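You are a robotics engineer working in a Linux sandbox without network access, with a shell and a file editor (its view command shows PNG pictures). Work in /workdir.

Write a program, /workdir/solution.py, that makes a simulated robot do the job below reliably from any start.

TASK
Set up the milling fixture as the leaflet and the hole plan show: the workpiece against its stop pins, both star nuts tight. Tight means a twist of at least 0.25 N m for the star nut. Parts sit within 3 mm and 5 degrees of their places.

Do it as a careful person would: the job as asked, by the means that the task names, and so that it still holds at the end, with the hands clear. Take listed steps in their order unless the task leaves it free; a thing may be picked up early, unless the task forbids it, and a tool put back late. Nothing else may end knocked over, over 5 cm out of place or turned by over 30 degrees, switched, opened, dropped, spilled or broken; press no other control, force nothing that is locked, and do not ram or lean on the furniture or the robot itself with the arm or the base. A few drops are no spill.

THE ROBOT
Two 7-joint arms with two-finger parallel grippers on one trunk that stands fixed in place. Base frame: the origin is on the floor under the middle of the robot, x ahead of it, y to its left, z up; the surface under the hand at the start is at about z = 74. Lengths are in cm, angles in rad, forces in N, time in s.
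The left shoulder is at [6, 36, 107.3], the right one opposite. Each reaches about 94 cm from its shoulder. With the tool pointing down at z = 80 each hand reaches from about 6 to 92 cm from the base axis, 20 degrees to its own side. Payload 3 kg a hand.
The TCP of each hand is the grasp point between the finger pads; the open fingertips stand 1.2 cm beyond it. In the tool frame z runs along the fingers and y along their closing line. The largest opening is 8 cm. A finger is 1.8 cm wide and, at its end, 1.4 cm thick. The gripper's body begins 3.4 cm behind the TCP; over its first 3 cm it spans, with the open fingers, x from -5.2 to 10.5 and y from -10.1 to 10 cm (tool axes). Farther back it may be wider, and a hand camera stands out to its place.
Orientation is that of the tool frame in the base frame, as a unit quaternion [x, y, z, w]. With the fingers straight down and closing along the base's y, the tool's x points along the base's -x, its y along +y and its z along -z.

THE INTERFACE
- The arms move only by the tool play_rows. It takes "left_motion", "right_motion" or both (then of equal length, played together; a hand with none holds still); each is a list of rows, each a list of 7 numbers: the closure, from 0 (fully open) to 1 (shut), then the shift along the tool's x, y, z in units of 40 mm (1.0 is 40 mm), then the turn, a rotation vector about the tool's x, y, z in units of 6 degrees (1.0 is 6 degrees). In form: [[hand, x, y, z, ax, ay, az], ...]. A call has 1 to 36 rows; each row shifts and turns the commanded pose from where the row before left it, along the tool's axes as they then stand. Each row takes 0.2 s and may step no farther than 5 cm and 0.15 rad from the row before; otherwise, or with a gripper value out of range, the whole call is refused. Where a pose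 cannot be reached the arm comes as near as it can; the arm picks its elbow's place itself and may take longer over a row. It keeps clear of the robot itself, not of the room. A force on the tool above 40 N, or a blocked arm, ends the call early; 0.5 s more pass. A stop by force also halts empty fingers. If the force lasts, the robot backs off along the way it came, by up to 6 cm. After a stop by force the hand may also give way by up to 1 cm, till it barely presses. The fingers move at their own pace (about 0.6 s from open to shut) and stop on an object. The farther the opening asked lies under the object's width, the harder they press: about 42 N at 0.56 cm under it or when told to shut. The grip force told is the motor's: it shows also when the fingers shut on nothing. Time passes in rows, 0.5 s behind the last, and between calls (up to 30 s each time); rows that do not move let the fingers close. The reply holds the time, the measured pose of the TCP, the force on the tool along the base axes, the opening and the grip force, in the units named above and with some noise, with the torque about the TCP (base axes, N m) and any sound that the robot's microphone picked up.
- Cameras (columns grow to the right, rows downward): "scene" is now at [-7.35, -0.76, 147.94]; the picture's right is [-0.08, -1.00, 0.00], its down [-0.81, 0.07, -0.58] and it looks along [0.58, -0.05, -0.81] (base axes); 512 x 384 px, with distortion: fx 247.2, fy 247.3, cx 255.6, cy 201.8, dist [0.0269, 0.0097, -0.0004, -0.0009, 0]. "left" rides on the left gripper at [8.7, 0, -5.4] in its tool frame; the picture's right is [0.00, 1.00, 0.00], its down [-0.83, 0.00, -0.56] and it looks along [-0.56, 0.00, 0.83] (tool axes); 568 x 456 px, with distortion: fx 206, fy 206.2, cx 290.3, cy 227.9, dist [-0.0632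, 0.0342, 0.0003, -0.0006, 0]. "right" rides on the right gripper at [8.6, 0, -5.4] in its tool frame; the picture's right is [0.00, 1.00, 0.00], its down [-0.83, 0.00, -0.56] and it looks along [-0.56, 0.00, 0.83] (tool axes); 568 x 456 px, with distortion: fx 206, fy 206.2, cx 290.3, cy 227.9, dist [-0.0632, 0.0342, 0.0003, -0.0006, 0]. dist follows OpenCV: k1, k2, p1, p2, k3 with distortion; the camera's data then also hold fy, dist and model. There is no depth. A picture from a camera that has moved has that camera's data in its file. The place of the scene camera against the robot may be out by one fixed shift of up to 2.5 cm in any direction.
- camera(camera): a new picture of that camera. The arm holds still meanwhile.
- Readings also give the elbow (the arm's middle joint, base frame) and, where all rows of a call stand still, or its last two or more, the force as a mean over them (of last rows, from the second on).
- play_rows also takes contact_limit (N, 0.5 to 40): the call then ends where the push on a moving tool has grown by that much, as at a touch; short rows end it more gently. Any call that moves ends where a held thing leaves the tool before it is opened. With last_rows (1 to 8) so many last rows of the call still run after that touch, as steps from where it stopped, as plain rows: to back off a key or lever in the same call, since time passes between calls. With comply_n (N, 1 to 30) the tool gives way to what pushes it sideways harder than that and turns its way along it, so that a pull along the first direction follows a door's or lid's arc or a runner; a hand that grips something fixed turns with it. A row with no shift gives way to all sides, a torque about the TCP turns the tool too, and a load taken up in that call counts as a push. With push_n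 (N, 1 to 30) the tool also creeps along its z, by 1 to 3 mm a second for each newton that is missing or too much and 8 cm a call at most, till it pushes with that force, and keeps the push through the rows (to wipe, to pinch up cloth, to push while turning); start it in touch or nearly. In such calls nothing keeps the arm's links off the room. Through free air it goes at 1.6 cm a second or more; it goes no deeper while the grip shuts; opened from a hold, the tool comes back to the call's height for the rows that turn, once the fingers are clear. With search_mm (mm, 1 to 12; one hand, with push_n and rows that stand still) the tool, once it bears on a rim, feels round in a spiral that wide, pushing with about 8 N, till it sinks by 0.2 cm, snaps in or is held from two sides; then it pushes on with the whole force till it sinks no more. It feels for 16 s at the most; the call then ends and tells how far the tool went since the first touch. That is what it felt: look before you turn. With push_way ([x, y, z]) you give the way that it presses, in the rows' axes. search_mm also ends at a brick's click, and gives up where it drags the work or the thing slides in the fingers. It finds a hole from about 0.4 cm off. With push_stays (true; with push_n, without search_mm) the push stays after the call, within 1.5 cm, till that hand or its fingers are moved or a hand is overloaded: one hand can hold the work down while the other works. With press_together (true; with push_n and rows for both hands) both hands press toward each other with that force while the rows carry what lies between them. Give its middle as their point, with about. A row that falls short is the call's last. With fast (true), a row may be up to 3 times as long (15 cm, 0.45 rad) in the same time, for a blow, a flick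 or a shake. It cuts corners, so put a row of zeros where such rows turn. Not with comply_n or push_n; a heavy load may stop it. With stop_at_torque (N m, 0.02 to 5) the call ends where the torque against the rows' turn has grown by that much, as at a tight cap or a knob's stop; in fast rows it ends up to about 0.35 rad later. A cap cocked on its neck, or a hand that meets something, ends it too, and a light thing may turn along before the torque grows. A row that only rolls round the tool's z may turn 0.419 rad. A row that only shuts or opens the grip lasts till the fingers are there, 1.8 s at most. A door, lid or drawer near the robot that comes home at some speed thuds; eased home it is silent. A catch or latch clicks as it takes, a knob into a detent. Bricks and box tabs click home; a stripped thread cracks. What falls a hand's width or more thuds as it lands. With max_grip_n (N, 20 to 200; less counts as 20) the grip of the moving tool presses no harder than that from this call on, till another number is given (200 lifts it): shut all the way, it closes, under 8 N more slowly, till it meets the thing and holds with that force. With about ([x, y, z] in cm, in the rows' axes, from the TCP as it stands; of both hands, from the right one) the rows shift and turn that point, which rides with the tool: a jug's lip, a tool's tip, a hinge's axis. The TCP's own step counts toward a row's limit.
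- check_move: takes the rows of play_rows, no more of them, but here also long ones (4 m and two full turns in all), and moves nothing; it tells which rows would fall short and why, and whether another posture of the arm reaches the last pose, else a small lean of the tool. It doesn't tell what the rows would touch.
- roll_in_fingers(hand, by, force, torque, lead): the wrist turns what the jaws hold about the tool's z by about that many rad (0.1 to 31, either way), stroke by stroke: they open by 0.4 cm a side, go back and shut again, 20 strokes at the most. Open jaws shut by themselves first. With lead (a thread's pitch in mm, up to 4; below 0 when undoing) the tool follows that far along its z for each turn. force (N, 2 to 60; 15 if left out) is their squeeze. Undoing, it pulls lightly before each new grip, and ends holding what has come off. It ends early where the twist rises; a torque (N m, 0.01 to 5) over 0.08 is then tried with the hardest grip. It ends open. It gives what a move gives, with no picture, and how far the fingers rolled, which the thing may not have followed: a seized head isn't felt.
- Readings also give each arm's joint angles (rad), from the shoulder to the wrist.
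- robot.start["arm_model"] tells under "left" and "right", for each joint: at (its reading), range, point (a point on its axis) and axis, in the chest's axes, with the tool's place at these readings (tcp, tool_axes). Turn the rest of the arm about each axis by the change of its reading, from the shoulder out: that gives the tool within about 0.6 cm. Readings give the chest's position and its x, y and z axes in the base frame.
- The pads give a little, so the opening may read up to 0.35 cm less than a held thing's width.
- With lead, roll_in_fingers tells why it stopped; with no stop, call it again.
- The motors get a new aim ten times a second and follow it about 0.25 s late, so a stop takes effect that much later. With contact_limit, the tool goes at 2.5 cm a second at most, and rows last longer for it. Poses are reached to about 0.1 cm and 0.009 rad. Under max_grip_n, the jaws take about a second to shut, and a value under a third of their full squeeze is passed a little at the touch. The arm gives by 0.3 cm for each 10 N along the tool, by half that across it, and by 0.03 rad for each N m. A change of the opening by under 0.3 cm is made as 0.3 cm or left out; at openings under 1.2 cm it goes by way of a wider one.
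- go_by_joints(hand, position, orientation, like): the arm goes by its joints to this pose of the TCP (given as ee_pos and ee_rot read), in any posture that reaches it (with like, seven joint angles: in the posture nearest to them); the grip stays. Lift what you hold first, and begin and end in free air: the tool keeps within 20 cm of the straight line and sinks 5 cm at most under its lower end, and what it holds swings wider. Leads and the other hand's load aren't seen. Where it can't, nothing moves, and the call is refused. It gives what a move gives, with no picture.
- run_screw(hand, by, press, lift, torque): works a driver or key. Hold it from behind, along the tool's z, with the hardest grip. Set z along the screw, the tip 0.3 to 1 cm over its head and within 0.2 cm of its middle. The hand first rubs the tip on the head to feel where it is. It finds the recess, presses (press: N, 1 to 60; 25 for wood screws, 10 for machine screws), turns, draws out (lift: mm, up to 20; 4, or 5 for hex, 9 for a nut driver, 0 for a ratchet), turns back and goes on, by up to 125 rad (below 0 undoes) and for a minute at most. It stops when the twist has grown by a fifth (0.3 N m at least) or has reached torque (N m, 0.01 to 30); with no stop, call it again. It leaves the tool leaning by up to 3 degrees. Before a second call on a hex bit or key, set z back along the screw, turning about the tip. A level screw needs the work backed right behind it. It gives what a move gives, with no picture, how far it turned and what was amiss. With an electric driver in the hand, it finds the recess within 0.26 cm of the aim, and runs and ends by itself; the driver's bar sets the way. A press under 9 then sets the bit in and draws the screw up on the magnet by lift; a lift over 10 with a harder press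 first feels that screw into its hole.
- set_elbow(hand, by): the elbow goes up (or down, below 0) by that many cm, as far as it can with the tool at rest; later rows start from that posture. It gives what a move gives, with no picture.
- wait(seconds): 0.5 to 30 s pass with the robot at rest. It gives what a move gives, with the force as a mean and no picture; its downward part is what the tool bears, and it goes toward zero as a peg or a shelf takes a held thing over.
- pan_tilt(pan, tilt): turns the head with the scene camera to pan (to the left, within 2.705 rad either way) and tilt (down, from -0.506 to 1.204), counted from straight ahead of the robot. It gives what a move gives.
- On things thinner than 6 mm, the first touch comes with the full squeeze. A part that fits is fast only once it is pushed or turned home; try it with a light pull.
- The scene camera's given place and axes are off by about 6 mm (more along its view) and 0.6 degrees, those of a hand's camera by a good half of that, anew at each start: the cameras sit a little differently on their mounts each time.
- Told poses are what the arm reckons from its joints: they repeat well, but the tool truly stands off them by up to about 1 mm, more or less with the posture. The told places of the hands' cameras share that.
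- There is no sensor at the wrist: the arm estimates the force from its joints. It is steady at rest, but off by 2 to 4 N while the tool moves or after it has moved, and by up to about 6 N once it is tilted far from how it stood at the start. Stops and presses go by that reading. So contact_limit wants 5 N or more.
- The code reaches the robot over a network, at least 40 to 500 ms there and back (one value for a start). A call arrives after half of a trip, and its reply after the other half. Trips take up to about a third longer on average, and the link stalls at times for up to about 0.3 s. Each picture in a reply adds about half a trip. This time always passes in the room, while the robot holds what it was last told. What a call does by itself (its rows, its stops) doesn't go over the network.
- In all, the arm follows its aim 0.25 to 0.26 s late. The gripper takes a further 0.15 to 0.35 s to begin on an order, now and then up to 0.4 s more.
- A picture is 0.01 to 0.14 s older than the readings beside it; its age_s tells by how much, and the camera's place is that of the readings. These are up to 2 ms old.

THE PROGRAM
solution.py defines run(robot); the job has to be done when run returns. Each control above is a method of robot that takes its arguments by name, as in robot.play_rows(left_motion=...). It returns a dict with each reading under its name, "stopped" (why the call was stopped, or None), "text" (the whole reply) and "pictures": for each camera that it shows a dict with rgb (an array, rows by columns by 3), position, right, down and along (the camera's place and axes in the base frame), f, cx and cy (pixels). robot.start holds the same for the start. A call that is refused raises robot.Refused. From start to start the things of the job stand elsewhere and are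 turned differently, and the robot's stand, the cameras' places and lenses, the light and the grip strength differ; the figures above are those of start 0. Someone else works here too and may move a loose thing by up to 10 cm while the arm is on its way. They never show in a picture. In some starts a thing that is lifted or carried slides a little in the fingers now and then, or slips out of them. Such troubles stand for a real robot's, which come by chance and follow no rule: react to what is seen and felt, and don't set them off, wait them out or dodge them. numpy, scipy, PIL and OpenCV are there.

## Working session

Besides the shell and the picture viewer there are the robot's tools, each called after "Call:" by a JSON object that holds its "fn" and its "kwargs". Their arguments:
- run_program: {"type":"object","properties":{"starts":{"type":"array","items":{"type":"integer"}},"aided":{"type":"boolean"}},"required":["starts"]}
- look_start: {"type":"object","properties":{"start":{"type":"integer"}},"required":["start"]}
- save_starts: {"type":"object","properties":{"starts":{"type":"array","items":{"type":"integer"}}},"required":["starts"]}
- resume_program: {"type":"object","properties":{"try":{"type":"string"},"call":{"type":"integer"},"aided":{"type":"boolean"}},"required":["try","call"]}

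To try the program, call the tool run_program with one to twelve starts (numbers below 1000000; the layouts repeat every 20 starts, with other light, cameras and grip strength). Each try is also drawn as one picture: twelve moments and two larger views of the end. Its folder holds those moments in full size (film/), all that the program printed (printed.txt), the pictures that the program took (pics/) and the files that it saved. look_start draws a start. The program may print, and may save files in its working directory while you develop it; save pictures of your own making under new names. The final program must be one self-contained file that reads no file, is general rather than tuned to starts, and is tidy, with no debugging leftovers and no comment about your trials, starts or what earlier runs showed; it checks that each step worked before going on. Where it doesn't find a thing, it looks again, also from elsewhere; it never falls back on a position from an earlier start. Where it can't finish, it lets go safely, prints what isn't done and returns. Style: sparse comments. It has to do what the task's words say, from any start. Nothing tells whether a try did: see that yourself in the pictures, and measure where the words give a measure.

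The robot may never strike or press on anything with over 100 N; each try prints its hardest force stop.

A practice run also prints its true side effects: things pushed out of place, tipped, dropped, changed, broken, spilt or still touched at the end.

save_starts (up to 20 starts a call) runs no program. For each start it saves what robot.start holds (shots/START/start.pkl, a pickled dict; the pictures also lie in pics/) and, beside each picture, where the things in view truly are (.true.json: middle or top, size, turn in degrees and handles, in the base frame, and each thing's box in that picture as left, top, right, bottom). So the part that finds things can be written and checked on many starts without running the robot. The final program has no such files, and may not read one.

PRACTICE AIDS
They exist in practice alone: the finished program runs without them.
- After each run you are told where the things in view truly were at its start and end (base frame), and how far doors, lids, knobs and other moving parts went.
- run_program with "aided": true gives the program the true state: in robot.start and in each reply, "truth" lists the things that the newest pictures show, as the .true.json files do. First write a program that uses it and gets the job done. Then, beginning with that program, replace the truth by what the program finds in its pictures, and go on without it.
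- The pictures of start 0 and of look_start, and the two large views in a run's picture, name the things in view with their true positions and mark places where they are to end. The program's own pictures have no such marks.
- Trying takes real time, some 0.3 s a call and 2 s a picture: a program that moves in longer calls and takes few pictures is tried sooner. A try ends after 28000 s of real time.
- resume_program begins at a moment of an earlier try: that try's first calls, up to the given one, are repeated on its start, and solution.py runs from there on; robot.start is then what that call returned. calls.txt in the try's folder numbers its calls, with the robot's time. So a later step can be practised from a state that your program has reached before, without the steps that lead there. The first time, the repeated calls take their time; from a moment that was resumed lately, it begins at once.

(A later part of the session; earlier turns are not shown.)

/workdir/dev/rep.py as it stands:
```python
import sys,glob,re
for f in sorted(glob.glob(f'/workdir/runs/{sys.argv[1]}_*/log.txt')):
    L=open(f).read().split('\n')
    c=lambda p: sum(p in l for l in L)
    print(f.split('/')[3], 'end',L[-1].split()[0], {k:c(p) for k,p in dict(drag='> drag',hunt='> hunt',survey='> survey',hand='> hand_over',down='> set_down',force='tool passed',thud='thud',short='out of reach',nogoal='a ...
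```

Call:
{"fn": "run_program", "kwargs": {"starts": [140,141,142,143,144,145,146,147,148,149,154,158], "aided": true}}

```text
start 140: the program ran to its end; ended at 1022 s after 411 calls; force stops 0; side effects: none; picture: runs/026_start140/film.png
truly, at the start (base frame, cm): rest pad middle [53.0, 47.6, 75.3], turned 109.0 degrees; rest pad middle [40.3, 33.2, 75.3], turned 42.0 degrees; rest pad middle [32.6, 8.0, 75.3], turned 59.0 degrees; stop pin middle [40.3, 37.5, 75.9], turned 131.0 degrees; stop pin middle [38.5, 21.7, 75.9], turned -106.0 degrees; stop pin middle [58.7, 35.9, 75.9], turned 123.0 degrees; heel post middle [38.1, 44.0, 76.3], turned -127.0 degrees; heel post middle [60.2, 20.9, 76.3], turned -61.0 degrees; datum ball middle [59.2, 50.4, 76.5], turned 28.0 degrees; tool setter middle [33.0, -1.9, 76.7], turned 83.0 degrees; aluminium workpiece middle [36.4, -39.8, 75.7], turned 33.0 degrees; strap clamp middle [35.0, -17.5, 74.6], turned -109.0 degrees; thick washer middle [41.2, -25.0, 74.4], turned 141.0 degrees; strap clamp middle [50.1, -56.9, 74.6], turned 147.0 degrees; thick washer middle [58.1, -24.4, 74.4], turned -171.0 degrees; star nut middle [53.2, -19.2, 75.1], turned -93.0 degrees
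truly, at the end (base frame, cm): rest pad middle [47.5, 0.0, 76.0], turned 149.0 degrees; rest pad middle [50.5, -6.0, 76.0], turned 146.0 degrees; stop pin middle [53.5, -6.0, 76.7], turned 175.0 degrees; stop pin middle [53.5, 6.0, 76.6], turned -119.0 degrees; stop pin middle [47.5, 9.0, 76.6], turned 95.0 degrees; heel post middle [50.5, -12.0, 77.0], turned -127.0 degrees; heel post middle [50.5, 12.0, 77.0], turned -151.0 degrees; datum ball middle [56.5, 12.0, 77.2], turned 43.0 degrees; tool setter middle [44.5, -9.0, 77.4], turned -82.0 degrees; aluminium workpiece middle [49.7, 0.1, 79.1], turned 90.0 degrees; strap clamp middle [50.6, -9.3, 79.8], turned -90.0 degrees; thick washer middle [50.6, -9.0, 80.8], turned 140.0 degrees; strap clamp middle [50.4, 9.3, 79.8], turned 89.0 degrees; star nut middle [50.5, -9.0, 82.3], turned -61.0 degrees; star nut middle [50.5, 9.0, 82.3], turned -169.0 degrees; pin stand middle [48.5, 32.0, 75.0], turned -90.0 degrees

start 141: the program ran to its end; ended at 963 s after 427 calls; force stops 0; side effects: none; picture: runs/026_start141/film.png
truly, at the start (base frame, cm): rest pad middle [30.8, 24.7, 75.3], turned -5.0 degrees; rest pad middle [30.4, -7.7, 75.3], turned 69.0 degrees; rest pad middle [32.4, 17.2, 75.3], turned 108.0 degrees; stop pin middle [40.7, 36.3, 75.9], turned -9.0 degrees; stop pin middle [37.6, 15.1, 76.4], turned 54.0 degrees; stop pin middle [46.3, 17.0, 76.4], turned -90.0 degrees; heel post middle [50.1, 34.4, 76.3], turned -121.0 degrees; heel post middle [35.3, 10.5, 76.3], turned 98.0 degrees; datum ball middle [25.8, -0.9, 76.5], turned -175.0 degrees; tool setter middle [52.2, 14.9, 76.7], turned -152.0 degrees; aluminium workpiece middle [35.3, -38.1, 75.7],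 turned -179.0 degrees; strap clamp middle [27.1, -22.6, 74.6], turned 27.0 degrees; thick washer middle [51.6, -38.3, 74.4], turned 69.0 degrees; strap clamp middle [33.3, -58.4, 74.6], turned -81.0 degrees; thick washer middle [29.4, -47.4, 74.4], turned 104.0 degrees; star nut middle [37.7, -45.9, 75.1], turned -8.0 degrees
truly, at the end (base frame, cm): rest pad middle [42.5, -15.0, 76.0], turned 24.0 degrees; stop pin middle [48.5, -21.0, 76.7], turned 9.0 degrees; stop pin middle [42.5, -6.0, 76.7], turned 135.0 degrees; heel post middle [45.5, -27.0, 77.0], turned 149.0 degrees; heel post middle [45.5, -3.0, 77.0], turned 98.0 degrees; datum ball middle [51.5, -3.0, 77.2], turned 37.0 degrees; tool setter middle [39.5, -24.0, 77.4], turned 58.0 degrees; aluminium workpiece middle [44.7, -14.9, 79.1], turned -90.0 degrees; strap clamp middle [45.4, -24.2, 79.8], turned -90.0 degrees; thick washer middle [45.5, -6.1, 80.8], turned 70.0 degrees; strap clamp middle [45.4, -5.6, 79.8], turned 90.0 degrees; thick washer middle [45.5, -24.0, 80.8], turned 104.0 degrees; star nut middle [45.5, -24.0, 82.3], turned 36.0 degrees; star nut middle [45.5, -6.0, 82.3], turned 113.0 degrees

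start 142: the program ran to its end; ended at 952 s after 413 calls; force stops 1, the hardest at 40 N; side effects: none; picture: runs/026_start142/film.png
truly, at the start (base frame, cm): rest pad middle [61.8, 20.7, 75.3], turned -34.0 degrees; rest pad middle [36.3, 30.8, 75.3], turned 14.0 degrees; rest pad middle [36.2, -3.6, 75.3], turned 134.0 degrees; stop pin middle [43.3, 33.4, 75.9], turned -165.0 degrees; stop pin middle [37.2, 22.3, 75.9], turned -68.0 degrees; stop pin middle [70.0, 31.5, 75.9], turned -106.0 degrees; heel post middle [43.9, 23.1, 76.3], turned -83.0 degrees; heel post middle [44.3, 44.4, 76.3], turned -15.0 degrees; datum ball middle [68.8, 13.6, 76.5], turned -68.0 degrees; tool setter middle [41.2, 5.2, 76.7], turned 180.0 degrees; aluminium workpiece middle [42.6, -30.6, 75.7], turned 72.0 degrees; strap clamp middle [54.6, -29.7, 74.6], turned 73.0 degrees; thick washer middle [62.0, -19.9, 74.4], turned -99.0 degrees; strap clamp middle [66.3, -43.4, 74.6], turned -50.0 degrees; thick washer middle [39.0, -18.3, 74.4], turned -110.0 degrees; star nut middle [68.2, -29.9, 75.1], turned -124.0 degrees
truly, at the end (base frame, cm): rest pad middle [52.5, 0.0, 76.0], turned -79.0 degrees; rest pad middle [55.5, -6.0, 76.0], turned -106.0 degrees; stop pin middle [58.5, 6.0, 76.7], turned 180.0 degrees; stop pin middle [58.5, -6.0, 76.6], turned -40.0 degrees; stop pin middle [52.5, 9.1, 76.6], turned -135.0 degrees; heel post middle [55.5, -12.0, 77.0], turned -84.0 degrees; datum ball middle [61.5, 12.0, 77.2], turned -51.0 degrees; tool setter middle [49.5, -9.0, 77.4], turned 30.0 degrees; aluminium workpiece middle [54.7, 0.1, 79.1], turned 90.0 degrees; strap clamp middle [55.4, 9.3, 79.8], turned 90.0 degrees; thick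 washer middle [55.4, 9.0, 80.8], turned -100.0 degrees; strap clamp middle [55.4, -9.3, 79.8], turned -90.0 degrees; thick washer middle [55.4, -9.0, 80.8], turned -108.0 degrees; star nut middle [55.5, -9.0, 82.3], turned 157.0 degrees; star nut middle [55.5, 9.0, 82.3], turned -167.0 degrees

start 143: the program ran to its end; ended at 1373 s after 569 calls; force stops 0; side effects: none; picture: runs/026_start143/film.png
truly, at the start (base frame, cm): rest pad middle [64.4, 34.4, 75.3], turned 13.0 degrees; rest pad middle [37.3, 15.8, 75.3], turned 56.0 degrees; rest pad middle [38.6, 29.5, 75.3], turned 147.0 degrees; stop pin middle [61.7, 40.1, 75.9], turned 27.0 degrees; stop pin middle [50.7, 27.2, 76.4], turned -90.0 degrees; stop pin middle [67.7, 20.3, 75.9], turned 24.0 degrees; heel post middle [37.2, 42.4, 76.3], turned -15.0 degrees; heel post middle [37.0, 10.9, 76.3], turned 110.0 degrees; datum ball middle [45.0, 35.1, 76.5], turned -92.0 degrees; tool setter middle [63.5, 21.1, 75.3], turned -90.0 degrees; aluminium workpiece middle [44.9, -27.6, 75.7], turned 122.0 degrees; strap clamp middle [66.9, -23.8, 74.6], turned -87.0 degrees; thick washer middle [41.2, 5.2, 74.4], turned 143.0 degrees; strap clamp middle [58.4, -40.2, 74.6], turned -69.0 degrees; thick washer middle [51.9, -40.4, 74.4], turned -68.0 degrees; star nut middle [55.8, -23.7, 75.1], turned -144.0 degrees
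truly, at the end (base frame, cm): rest pad middle [52.5, 0.0, 76.0], turned 71.0 degrees; rest pad middle [55.5, -6.0, 76.0], turned -68.0 degrees; stop pin middle [58.5, -5.9, 76.7], turned -45.0 degrees; stop pin middle [52.5, 9.1, 76.7], turned 10.0 degrees; stop pin middle [58.5, 6.0, 76.6], turned 27.0 degrees; heel post middle [55.5, -11.9, 77.0], turned -105.0 degrees; heel post middle [55.5, 12.0, 77.0], turned 110.0 degrees; datum ball middle [61.5, 12.1, 77.2], turned -77.0 degrees; tool setter middle [49.5, -9.0, 77.4], turned -60.0 degrees; aluminium workpiece middle [54.7, 0.1, 79.1], turned 90.0 degrees; strap clamp middle [55.4, -9.3, 79.8], turned -90.0 degrees; thick washer middle [55.5, -9.0, 80.8], turned 142.0 degrees; strap clamp middle [55.4, 9.4, 79.8], turned 90.0 degrees; thick washer middle [55.4, 9.0, 80.8], turned -70.0 degrees; star nut middle [55.5, 9.0, 82.3], turned -126.0 degrees; star nut middle [55.5, -9.0, 82.3], turned -151.0 degrees
the rest pad slipped out; trying again
the stop pin is not where it was; trying again

start 144: the program ran to its end; ended at 1174 s after 484 calls; force stops 0; side effects: none; picture: runs/026_start144/film.png
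truly, at the start (base frame, cm): rest pad middle [28.7, 20.4, 75.3], turned -177.0 degrees; rest pad middle [56.0, 33.3, 75.3], turned -147.0 degrees; rest pad middle [33.9, 45.6, 75.3], turned 114.0 degrees; stop pin middle [26.7, 30.5, 75.9], turned 151.0 degrees; stop pin middle [40.7, 22.2, 76.4], turned -90.0 degrees; stop pin middle [55.1, 28.3, 75.9], turned -38.0 degrees; heel post middle [45.0, 43.1, 76.3], turned 101.0 degrees; heel post middle [53.1, 17.7, 76.3], turned -6.0 degrees; datum ball middle [31.7, 13.3, 76.5], turned -170.0 degrees; tool setter middle [30.8, 4.5, 76.7], turned 159.0 degrees; aluminium workpiece middle [33.1, -37.4, 75.7], turned -87.0 degrees; strap clamp middle [32.5, -21.8, 74.6], turned -77.0 degrees; thick washer middle [54.9, -47.3, 74.4], turned 73.0 degrees; strap clamp middle [44.2, -34.5, 74.6], turned 92.0 degrees; thick washer middle [25.8, -23.9, 74.4], turned 94.0 degrees; star nut middle [55.2, -30.5, 75.1], turned 74.0 degrees
truly, at the end (base frame, cm): rest pad middle [45.4, -11.0, 76.0], turned -86.0 degrees; rest pad middle [42.5, -5.0, 76.0], turned -148.0 degrees; stop pin middle [48.5, -11.0, 76.7], turned -44.0 degrees; stop pin middle [42.5, 4.0, 76.6], turned -63.0 degrees; heel post middle [45.5, -17.0, 77.0], turned 101.0 degrees; heel post middle [45.5, 7.0, 77.0], turned -95.0 degrees; datum ball middle [51.5, 7.0, 77.2], turned 159.0 degrees; tool setter middle [39.5, -14.0, 77.4], turned -50.0 degrees; aluminium workpiece middle [44.7, -4.9, 79.1], turned -90.0 degrees; strap clamp middle [45.5, -14.3, 79.8], turned -89.0 degrees; thick washer middle [45.4, 4.0, 80.8], turned 74.0 degrees; strap clamp middle [45.5, 4.3, 79.8], turned 90.0 degrees; thick washer middle [45.4, -14.0, 80.8], turned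 100.0 degrees; star nut middle [45.5, 4.0, 82.3], turned 100.0 degrees; star nut middle [45.5, -14.0, 82.3], turned 83.0 degrees
the stop pin slipped out; trying again
the fingers missed the stop pin; trying again

start 145: the program ran to its end; ended at 984 s after 433 calls; force stops 0; side effects: none; picture: runs/026_start145/film.png
truly, at the start (base frame, cm): rest pad middle [36.7, 18.2, 75.3], turned -174.0 degrees; rest pad middle [34.2, 9.1, 75.3], turned 107.0 degrees; rest pad middle [59.0, 33.8, 75.3], turned 70.0 degrees; stop pin middle [46.0, 35.6, 76.4], turned -90.0 degrees; stop pin middle [32.7, 17.8, 75.9], turned -101.0 degrees; stop pin middle [67.6, 28.6, 75.9], turned -146.0 degrees; heel post middle [32.8, 1.4, 76.3], turned 177.0 degrees; heel post middle [61.0, 42.3, 76.3], turned 82.0 degrees; datum ball middle [66.4, 18.3, 76.5], turned 169.0 degrees; tool setter middle [40.5, 31.3, 76.7], turned -2.0 degrees; aluminium workpiece middle [36.1, -40.9, 75.7], turned 102.0 degrees; strap clamp middle [35.2, -24.4, 74.6], turned 58.0 degrees; thick washer middle [60.5, -33.8, 74.4], turned 60.0 degrees; strap clamp middle [46.1, -25.2, 74.6], turned 88.0 degrees; thick washer middle [36.0, -7.4, 74.4], turned -14.0 degrees; star nut middle [54.1, -24.5, 75.1], turned 165.0 degrees
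truly, at the end (base frame, cm): rest pad middle [50.5, -6.0, 76.0], turned -114.0 degrees; rest pad middle [47.5, 0.0, 76.0], turned 70.0 degrees; stop pin middle [53.5, 6.0, 76.6], turned -104.0 degrees; stop pin middle [47.5, 9.1, 76.7], turned 81.0 degrees; stop pin middle [53.5, -6.0, 76.7], turned -117.0 degrees; heel post middle [50.5, 12.0, 77.0], turned 176.0 degrees; heel post middle [50.5, -12.0, 77.0], turned 8.0 degrees; datum ball middle [56.5, 12.0, 77.2], turned -11.0 degrees; tool setter middle [44.5, -9.0, 77.4], turned -152.0 degrees; aluminium workpiece middle [49.7, 0.1, 79.1], turned -90.0 degrees; strap clamp middle [50.6, -9.2, 79.8], turned -90.0 degrees; thick washer middle [50.5, 9.0, 80.8], turned 60.0 degrees; strap clamp middle [50.4, 9.4, 79.8], turned 90.0 degrees; thick washer middle [50.4, -9.0, 80.8], turned -15.0 degrees; star nut middle [50.5, 9.0, 82.3], turned -166.0 degrees; star nut middle [50.5, -9.0, 82.3], turned -41.0 degrees

start 146: the program ran to its end; ended at 974 s after 447 calls; force stops 1, the hardest at 40 N; side effects: none; picture: runs/026_start146/film.png
truly, at the start (base frame, cm): rest pad middle [73.1, 32.9, 75.3], turned 51.0 degrees; rest pad middle [75.4, 37.5, 75.3], turned 108.0 degrees; rest pad middle [70.6, 9.2, 75.3], turned 162.0 degrees; stop pin middle [53.1, 36.1, 75.9], turned -151.0 degrees; stop pin middle [55.1, 16.4, 75.9], turned -37.0 degrees; stop pin middle [66.3, 22.0, 76.4], turned -90.0 degrees; heel post middle [49.4, -4.1, 76.3], turned 175.0 degrees; heel post middle [49.8, 25.5, 76.3], turned -27.0 degrees; datum ball middle [47.8, 7.1, 76.5], turned -146.0 degrees; tool setter middle [48.1, 35.3, 76.7], turned 20.0 degrees; aluminium workpiece middle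 [51.8, -50.2, 75.7], turned 144.0 degrees; strap clamp middle [50.8, -27.3, 74.6], turned 61.0 degrees; thick washer middle [56.4, -38.1, 74.4], turned -72.0 degrees; strap clamp middle [67.2, -30.7, 74.6], turned -36.0 degrees; thick washer middle [70.3, -55.0, 74.4], turned 153.0 degrees; star nut middle [67.1, -38.5, 75.1], turned 1.0 degrees
truly, at the end (base frame, cm): rest pad middle [62.5, -10.0, 76.0], turned 169.0 degrees; stop pin middle [68.5, -16.0, 76.6], turned -63.0 degrees; stop pin middle [62.5, -1.0, 76.6], turned -25.0 degrees; stop pin middle [68.5, -4.0, 76.6], turned -105.0 degrees; heel post middle [65.5, 2.0, 77.0], turned 160.0 degrees; heel post middle [65.5, -22.0, 77.0], turned -27.0 degrees; datum ball middle [71.5, 2.1, 77.2], turned -90.0 degrees; tool setter middle [59.5, -19.0, 77.4], turned 82.0 degrees; aluminium workpiece middle [64.7, -10.0, 79.1], turned -90.0 degrees; strap clamp middle [65.4, -0.6, 79.8], turned 90.0 degrees; thick washer middle [65.6, -19.0, 80.8], turned -90.0 degrees; strap clamp middle [65.6, -19.2, 79.8], turned -92.0 degrees; thick washer middle [65.4, -1.0, 80.8], turned 153.0 degrees; star nut middle [65.5, -1.0, 82.3], turned 22.0 degrees; star nut middle [65.5, -19.0, 82.3], turned 28.0 degrees
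the washer slipped out; trying again

start 147: the program ran to its end; ended at 952 s after 429 calls; force stops 0; side effects: none; picture: runs/026_start147/film.png
truly, at the start (base frame, cm): rest pad middle [45.2, 23.5, 75.3], turned 8.0 degrees; rest pad middle [40.3, 5.9, 75.3], turned -11.0 degrees; rest pad middle [40.2, -3.3, 75.3], turned 15.0 degrees; stop pin middle [39.4, 25.2, 75.9], turned 123.0 degrees; stop pin middle [45.0, 13.4, 75.9], turned 174.0 degrees; stop pin middle [64.2, 10.3, 75.9], turned -105.0 degrees; heel post middle [66.4, 23.9, 76.3], turned 98.0 degrees; heel post middle [40.4, -10.8, 76.3], turned 72.0 degrees; datum ball middle [47.2, 35.1, 76.5], turned -103.0 degrees; tool setter middle [40.3, 36.4, 76.7], turned 84.0 degrees; aluminium workpiece middle [44.1, -48.7, 75.7], turned 91.0 degrees; strap clamp middle [67.7, -25.5, 74.6], turned -91.0 degrees; thick washer middle [41.9, -36.3, 74.4], turned -52.0 degrees; strap clamp middle [53.8, -37.3, 74.6], turned 118.0 degrees; thick washer middle [70.1, -55.8, 74.4], turned -31.0 degrees; star nut middle [55.5, -52.4, 75.1], turned 161.0 degrees
truly, at the end (base frame, cm): rest pad middle [55.5, -20.9, 76.0], turned 84.0 degrees; rest pad middle [52.5, -15.0, 76.0], turned 16.0 degrees; stop pin middle [58.5, -20.9, 76.7], turned 117.0 degrees; stop pin middle [58.5, -8.9, 76.6], turned 155.0 degrees; stop pin middle [52.5, -5.9, 76.7], turned -153.0 degrees; heel post middle [55.5, -27.0, 77.0], turned 143.0 degrees; heel post middle [55.5, -3.0, 77.0], turned 42.0 degrees; datum ball middle [61.5, -2.9, 77.2], turned -148.0 degrees; tool setter middle [49.5, -24.0, 77.4], turned -66.0 degrees; aluminium workpiece middle [54.7, -14.9, 79.1], turned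 90.0 degrees; strap clamp middle [55.6, -24.3, 79.8], turned -89.0 degrees; thick washer middle [55.4, -24.0, 80.8], turned -52.0 degrees; strap clamp middle [55.4, -5.7, 79.8], turned 90.0 degrees; thick washer middle [55.5, -5.9, 80.8], turned -17.0 degrees; star nut middle [55.5, -6.0, 82.3], turned -165.0 degrees; star nut middle [55.5, -24.0, 82.3], turned 45.0 degrees

start 148: the program ran to its end; ended at 1037 s after 467 calls; force stops 0; side effects: none; picture: runs/026_start148/film.png
truly, at the start (base frame, cm): rest pad middle [52.7, 39.9, 75.3], turned -24.0 degrees; rest pad middle [62.7, 15.8, 75.3], turned -64.0 degrees; rest pad middle [30.2, 15.3, 75.3], turned -11.0 degrees; stop pin middle [27.8, 37.4, 75.9], turned 170.0 degrees; stop pin middle [28.2, 22.3, 75.9], turned 174.0 degrees; stop pin middle [52.7, 32.7, 75.0], turned 90.0 degrees; heel post middle [28.0, 27.6, 76.3], turned 59.0 degrees; heel post middle [55.9, 24.5, 76.3], turned -177.0 degrees; datum ball middle [56.6, 30.4, 76.5], turned -88.0 degrees; tool setter middle [57.3, 35.9, 76.7], turned 139.0 degrees; aluminium workpiece middle [30.7, -32.5, 75.7], turned -119.0 degrees; strap clamp middle [43.8, -20.4, 74.6], turned -139.0 degrees; thick washer middle [31.7, -20.5, 74.4], turned 14.0 degrees; strap clamp middle [45.9, -55.0, 74.6], turned -106.0 degrees; thick washer middle [27.3, -4.9, 74.4], turned 138.0 degrees; star nut middle [57.8, -36.8, 75.1], turned 96.0 degrees
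truly, at the end (base frame, cm): rest pad middle [45.5, -6.0, 76.0], turned 161.0 degrees; stop pin middle [48.5, 6.0, 76.6], turned 153.0 degrees; stop pin middle [42.5, 9.0, 76.7], turned 50.0 degrees; stop pin middle [48.5, -6.0, 76.7], turned 45.0 degrees; heel post middle [45.5, -12.0, 77.0], turned 14.0 degrees; datum ball middle [51.5, 12.0, 77.2], turned 62.0 degrees; tool setter middle [39.5, -9.0, 77.4], turned -86.0 degrees; aluminium workpiece middle [44.7, 0.1, 79.1], turned -90.0 degrees; strap clamp middle [45.4, -9.3, 79.8], turned -90.0 degrees; thick washer middle [45.4, -9.0, 80.8], turned 15.0 degrees; strap clamp middle [45.5, 9.4, 79.8], turned 90.0 degrees; star nut middle [45.5, 9.0, 82.3], turned 119.0 degrees; star nut middle [45.5, -9.0, 82.3], turned 41.0 degrees; pin stand middle [43.5, 32.0, 75.0], turned -90.0 degrees
the stop pin is not seen in its place; trying again

start 149: the program ran to its end; ended at 1025 s after 441 calls; force stops 0; side effects: none; picture: runs/026_start149/film.png
truly, at the start (base frame, cm): rest pad middle [44.7, 37.3, 75.3], turned 177.0 degrees; rest pad middle [67.7, 16.8, 75.3], turned -76.0 degrees; rest pad middle [65.9, 42.7, 75.3], turned -146.0 degrees; stop pin middle [40.0, 26.8, 75.9], turned 90.0 degrees; stop pin middle [53.0, 16.8, 76.4], turned -95.0 degrees; stop pin middle [58.9, 21.1, 76.4], turned -95.0 degrees; heel post middle [50.2, 21.7, 76.6], turned 160.0 degrees; heel post middle [45.5, 25.9, 76.3], turned -126.0 degrees; datum ball middle [66.1, 22.1, 76.5], turned 27.0 degrees; tool setter middle [37.5, 8.7, 76.7], turned 162.0 degrees; aluminium workpiece middle [41.4, -49.2, 75.7], turned 111.0 degrees; strap clamp middle [39.9, -28.8, 74.6], turned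 50.0 degrees; thick washer middle [50.2, -29.0, 74.4], turned -86.0 degrees; strap clamp middle [54.8, -51.2, 74.6], turned 104.0 degrees; thick washer middle [50.0, -35.4, 74.4], turned 6.0 degrees; star nut middle [67.6, -43.0, 75.1], turned -157.0 degrees
truly, at the end (base frame, cm): rest pad middle [55.5, -16.0, 76.0], turned -16.0 degrees; rest pad middle [52.5, -10.0, 76.0], turned -142.0 degrees; stop pin middle [58.5, -16.0, 76.6], turned 135.0 degrees; stop pin middle [58.5, -4.0, 76.6], turned -99.0 degrees; stop pin middle [52.5, -1.0, 76.6], turned -125.0 degrees; heel post middle [55.5, -22.0, 77.0], turned -103.0 degrees; heel post middle [55.5, 2.0, 77.0], turned -140.0 degrees; datum ball middle [61.5, 2.0, 77.2], turned -168.0 degrees; tool setter middle [49.5, -19.0, 77.4], turned -108.0 degrees; aluminium workpiece middle [54.7, -9.9, 79.1], turned -90.0 degrees; strap clamp middle [55.5, -19.3, 79.8], turned -90.0 degrees; thick washer middle [55.5, -19.0, 80.8], turned -86.0 degrees; strap clamp middle [55.4, -0.8, 79.8], turned 90.0 degrees; thick washer middle [55.4, -1.0, 80.8], turned 35.0 degrees; star nut middle [55.5, -1.0, 82.3], turned -134.0 degrees; star nut middle [55.5, -19.0, 82.3], turned 41.0 degrees
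the heel post is not where it was; trying again

start 154: the program ran to its end; ended at 1063 s after 487 calls; force stops 0; side effects: none; picture: runs/026_start154/film.png
truly, at the start (base frame, cm): rest pad middle [77.6, 12.8, 75.3], turned 175.0 degrees; rest pad middle [79.7, 35.8, 75.3], turned -95.0 degrees; rest pad middle [56.7, -9.7, 75.3], turned -97.0 degrees; stop pin middle [65.7, 21.8, 76.4], turned -90.0 degrees; stop pin middle [65.7, 12.2, 76.4], turned -90.0 degrees; stop pin middle [76.0, 19.1, 75.9], turned 108.0 degrees; heel post middle [53.0, 28.3, 76.3], turned -60.0 degrees; heel post middle [53.5, 11.4, 76.3], turned 82.0 degrees; datum ball middle [76.4, 6.4, 76.5], turned -21.0 degrees; tool setter middle [57.4, 22.0, 76.7], turned 161.0 degrees; aluminium workpiece middle [62.4, -50.1, 75.7], turned -97.0 degrees; strap clamp middle [61.4, -37.7, 74.6], turned -4.0 degrees; thick washer middle [55.2, -55.2, 74.4], turned 129.0 degrees; strap clamp middle [80.4, -57.3, 74.6], turned 80.0 degrees; thick washer middle [80.0, -46.8, 74.4], turned 22.0 degrees; star nut middle [72.9, -48.1, 75.1], turned -11.0 degrees
truly, at the end (base frame, cm): rest pad middle [70.5, -21.0, 76.0], turned 71.0 degrees; rest pad middle [67.5, -15.0, 76.0], turned -155.0 degrees; stop pin middle [67.5, -6.0, 76.6], turned -153.0 degrees; heel post middle [70.5, -27.0, 77.0], turned -15.0 degrees; heel post middle [70.5, -3.0, 77.0], turned 81.0 degrees; datum ball middle [76.5, -3.0, 77.2], turned 144.0 degrees; tool setter middle [64.5, -24.0, 77.4], turned 161.0 degrees; aluminium workpiece middle [69.7, -14.9, 79.1], turned -90.0 degrees; strap clamp middle [70.5, -5.7, 79.8], turned 90.0 degrees; thick washer middle [70.5, -6.1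, 80.8], turned 129.0 degrees; strap clamp middle [70.5, -24.3, 79.8], turned -90.0 degrees; thick washer middle [70.5, -24.0, 80.8], turned 22.0 degrees; star nut middle [70.5, -6.0, 82.3], turned 5.0 degrees; star nut middle [70.5, -24.0, 82.3], turned 76.0 degrees
the heel post slipped out; trying again

start 158: the program ran to its end; ended at 962 s after 449 calls; force stops 0; side effects: none; picture: runs/026_start158/film.png
truly, at the start (base frame, cm): rest pad middle [50.1, 38.8, 75.3], turned -134.0 degrees; rest pad middle [66.5, 19.1, 75.3], turned -134.0 degrees; rest pad middle [44.6, 10.1, 75.3], turned -12.0 degrees; stop pin middle [45.2, 33.4, 75.9], turned 21.0 degrees; stop pin middle [49.0, 22.9, 75.9], turned -134.0 degrees; stop pin middle [67.4, 29.3, 75.9], turned -93.0 degrees; heel post middle [45.4, 5.6, 76.3], turned 161.0 degrees; heel post middle [42.6, -1.1, 76.3], turned -126.0 degrees; datum ball middle [72.5, 20.4, 76.5], turned -176.0 degrees; tool setter middle [45.1, 18.1, 76.7], turned -107.0 degrees; aluminium workpiece middle [53.9, -35.4, 75.7], turned -92.0 degrees; strap clamp middle [73.4, -20.0, 74.6], turned 93.0 degrees; thick washer middle [66.2, -40.6, 74.4], turned -73.0 degrees; strap clamp middle [64.8, -29.5, 74.6], turned 104.0 degrees; thick washer middle [46.1, -32.3, 74.4], turned -100.0 degrees; star nut middle [74.0, -37.4, 75.1], turned 122.0 degrees
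truly, at the end (base frame, cm): rest pad middle [60.5, -11.0, 76.0], turned 105.0 degrees; rest pad middle [57.5, -4.9, 76.0], turned -11.0 degrees; stop pin middle [63.5, 1.0, 76.6], turned 7.0 degrees; stop pin middle [63.5, -11.0, 76.7], turned -135.0 degrees; stop pin middle [57.5, 4.1, 76.6], turned -95.0 degrees; heel post middle [60.5, -17.0, 77.0], turned 161.0 degrees; heel post middle [60.5, 7.0, 77.0], turned -126.0 degrees; datum ball middle [66.5, 7.0, 77.2], turned -11.0 degrees; tool setter middle [54.5, -14.0, 77.4], turned -16.0 degrees; aluminium workpiece middle [59.7, -5.0, 79.1], turned -90.0 degrees; strap clamp middle [60.6, -14.3, 79.8], turned -91.0 degrees; thick washer middle [60.5, 4.0, 80.8], turned -75.0 degrees; strap clamp middle [60.5, 4.3, 79.8], turned 88.0 degrees; thick washer middle [60.6, -14.0, 80.8], turned -102.0 degrees; star nut middle [60.5, -14.0, 82.3], turned 149.0 degrees; star nut middle [60.5, 4.0, 82.3], turned -51.0 degrees
```

```bash
cd /workdir; python3 dev/rep.py 026; for r in 142 146; do n=$(grep -n -m1 "tool passed" runs/026_start$r/log.txt | cut -d: -f1); sed -n "$((n-9)),$((n+6))p" runs/026_start$r/log.txt | cut -c1-215; echo; done; n=$(grep -n -m1 "not seen in its" runs/026_start148/log.txt | cut -d: -f1); sed -n "$((n-10)),$((n+24))p" runs/026_start148/log.txt | grep -v '^          <[^s]' | cut -c1-215
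```

```text
026_start140 end 1022.0 {}
026_start141 end 962.5 {}
026_start142 end 952.0 {'force': 1}
026_start143 end 1373.0 {'drag': 2, 'hunt': 4, 'hand': 3, 'down': 1}
026_start144 end 1174.2 {'hunt': 2, 'hand': 1}
026_start145 end 984.0 {}
026_start146 end 974.1 {'hunt': 1, 'force': 1}
026_start147 end 952.0 {'drag': 1, 'hunt': 1}
026_start148 end 1037.2 {'hunt': 1, 'hand': 1, 'nogoal': 1}
026_start149 end 1025.1 {'hunt': 1, 'hand': 1}
026_start154 end 1063.3 {'hunt': 1, 'down': 2}
026_start158 end 961.5 {'drag': 1, 'hunt': 1}
 670.9   track (#103) <star nut [68.15 -29.81 73.99] t0 h56 s0.71 e0.88r>
 675.8   track (#103 #104) <star nut [68.15 -29.81 73.99] t0 h56 s0.62 e0.84r>
 677.8   shut_on R(y-4 l0) 3.42 <star nut [0.05 -0.00 2.40] t180 h-180 s0.00 e0.00> <star nut [-0.02 0.07 2.38] t179 h-180 s0.00 e0.66>
 677.8 > run_down right <star nut [55.38 -8.88 81.21] t0 h0 s0.00 e0.00>
 677.8 > lower right <star nut [55.38 -8.88 82.21] t0 h0 s0.00 e0.00> 0.00 True
 681.9   slide #106 [-0.05 0.04 -0.03] 0.15 0.63
 681.9   drift #106 [-0.00 0.00 0.02]
 683.8   slide #107 [-0.05 0.02 -0.02] 0.60 0.65
 683.8   drift #107 [0.01 0.01 0.02]
 687.5      play_rows right {contact_limit:7.00} (55.40 -8.87 84.55) (-0.90 -2.00 0.20) w 3.42 stopped in row 5 (right hand): the force on the tool passed 
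 687.5   lower <star nut [55.36 -8.95 82.20] t1 h0 s0.00 e0.00> R(y1 l1) q (0.51 0.40 -0.00 2.16 -0.00 0.58 0.49)
 755.9      roll_in_fingers right {by:25.00 torque:0.45 lead:1.25} (55.53 -8.90 84.30) (-0.20 -1.70 0.90) w 5.24  fingers rolled:17.628 strokes:7
 823.2      roll_in_fingers right {by:25.00 torque:0.45 lead:1.25} (55.52 -8.87 84.03) (-0.90 -1.70 1.50) w 5.24  fingers rolled:15.708 strokes:6
 862.5      roll_in_fingers right {by:25.00 torque:0.45 lead:1.25} (55.52 -8.91 83.87) (-0.30 -0.60 0.30) w 5.24 the twist at the wrist rose to the torque asked for fingers rolled:5.428 strokes:4
 866.0   drift #108 [-0.00 0.04 0.03]
 866.0   at_goal True <star nut [55.37 -8.87 81.22] t0 h37 s0.80 e0.82> [-0.01 0.01 0.00]

 535.9   track (#108) <star nut [67.02 -38.54 73.96] t0 h61 s0.71 e0.88r>
 540.5   track (#108 #109) <star nut [67.01 -38.55 73.96] t0 h61 s0.31 e0.76r>
 542.5   shut_on R(y121 l0) 3.46 <star nut [0.01 -0.00 2.36] t180 h-180 s0.00 e0.00> <star nut [-0.01 0.10 2.38] t180 h-180 s0.00 e0.47>
 542.5 > run_down right <star nut [65.44 -0.97 81.14] t0 h120 s0.00 e0.00>
 542.5 > lower right <star nut [65.44 -0.97 82.14] t0 h120 s0.00 e0.00> 0.00 True
 547.3   slide #111 [0.05 0.01 0.03] 0.03 0.68
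 547.3   drift #111 [-0.00 -0.01 -0.03]
 549.4   slide #112 [-0.02 0.03 -0.02] -0.02 0.65
 549.4   drift #112 [-0.03 0.01 0.04]
 552.8      play_rows right {contact_limit:7.00} (65.41 -0.82 84.47) (2.40 0.80 -1.10) w 3.46 stopped in row 5 (right hand): the force on the tool passed 
 552.8   lower <star nut [65.52 -0.82 82.20] t1 h120 s0.00 e0.00> R(y120 l1) q (-0.01 0.84 0.66 1.61 -0.62 0.90 -1.22)
 618.1      roll_in_fingers right {by:25.00 torque:0.45 lead:1.25} (65.48 -0.97 84.05) (-0.10 0.10 -1.20) w 5.33  fingers rolled:19.373 strokes:7
 681.1      roll_in_fingers right {by:25.00 torque:0.45 lead:1.25} (65.51 -1.02 83.76) (0.30 0.00 -0.20) w 5.24  fingers rolled:15.708 strokes:6
 705.8      roll_in_fingers right {by:25.00 torque:0.45 lead:1.25} (65.50 -0.97 83.73) (0.40 -0.70 -1.10) w 5.33 the twist at the wrist rose to the torque asked for fingers rolled:1.92 strokes:3
 709.1   drift #113 [-0.00 0.02 0.02]
 709.1   at_goal True <star nut [65.41 -0.98 81.14] t0 h22 s0.78 e0.80> [-0.03 -0.01 0.00]

 213.5   shut_on R(y15 l26) 2.04 <stop pin [-1.66 -0.00 3.34] t154 h180 s0.00 e0.00> <stop pin [-1.70 -0.03 3.34] t154 h180 s0.00 e0.72>
 213.5 > lower left <stop pin [48.49 5.92 74.68] t0 h0 s0.00 e0.00> 1.50 True
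 218.6   slide #46 [-0.06 0.02 -0.02] -0.39 0.77
 218.6   drift #46 [0.03 0.02 0.01]
 221.3   slide #47 [-0.02 -0.01 -0.03] 0.20 0.75
 221.3   drift #47 [0.04 0.01 0.01]
 225.6      play_rows left {contact_limit:7.00} (48.47 6.00 78.50) (-0.50 1.90 0.10) w 2.04 stopped in row 10 (left hand): the force on the tool changed
 225.6   lower <stop pin [48.50 5.94 74.71] t0 h-0 s0.00 e0.00> R(y-0 l26) q (-1.87 -0.80 2.36 1.94 0.83 1.21 -0.00)
 229.3   drift #48 [0.01 0.00 0.01]
 229.3   at_goal False <stop pin [48.55 5.91 74.69] t0 h-90 s0.30 e0.32> [0.06 -0.01 0.00]
!! the stop pin is not seen in its place; trying again
 230.2 > hunt [48.52 5.94 84.47] stop pin
 275.5 > swing_to [30.00 64.00 98.31]
 280.3      go_by_joints left {position:(29.99 64.06 98.36) orientation:(0.00 1.00 0.00 0.00) like:(-0.86 -0.30 0.00 2.60 0.00 0.80 -0.86)} (30.01 64.06 98.41) (-0.30 0.70 -0.80) w 7.98 
 285.1   follow_plate [45.49 -0.08 76.18] -1.57
 285.1   update (#49 #50 #51 #52 #53 #54 #55 #56) (stop pin) 
          <strap clamp [45.95 -54.84 74.00] t0 h-107 s0.84 e0.88r> 
          <strap clamp [44.02 -20.27 73.97] t0 h-139 s0.85 e0.86r> 
          <star nut [44.34 -32.21 73.98] t0 h68 s0.62 e0.85r> 
          <star nut [57.75 -36.94 73.98] t0 h36 s0.55 e0.82r> 
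          <stop pin [50.84 32.69 75.02] t90 h-89 s0.57 e0.61r> 
          <stop pin [48.50 5.89 74.67] t0 h-2 s0.48 e0.49r>
 285.1   at_goal True <stop pin [48.50 5.89 74.67] t0 h-2 s0.48 e0.49r> [0.00 -0.03 -0.01]
 285.1 > install (stop pin D7 -1.50)
 285.1 > pick left <stop pin [50.84 32.69 75.02] t90 h-89 s0.57 e0.61r> grip([0.30 0.00 0.40] c-0.40 u1) <stop pin [50.84 32.69 75.02] t90 h1 s0.00 e0.00> 0.69
 302.6   track (#57) <stop pin [50.84 32.66 75.02] t90 h-91 s0.52 e0.66r>
 307.7   track (#57 #58) <stop pin [50.84 32.70 75.02] t90 h-91 s0.55 e0.67r>
 309.0   shut_on R(y-1 l0) 0.88 <stop pin [0.32 -0.00 0.36] t90 h-137 s0.00 e0.00> <stop pin [0.30 0.01 0.34] t90 h-147 s0.00 e0.33>
```

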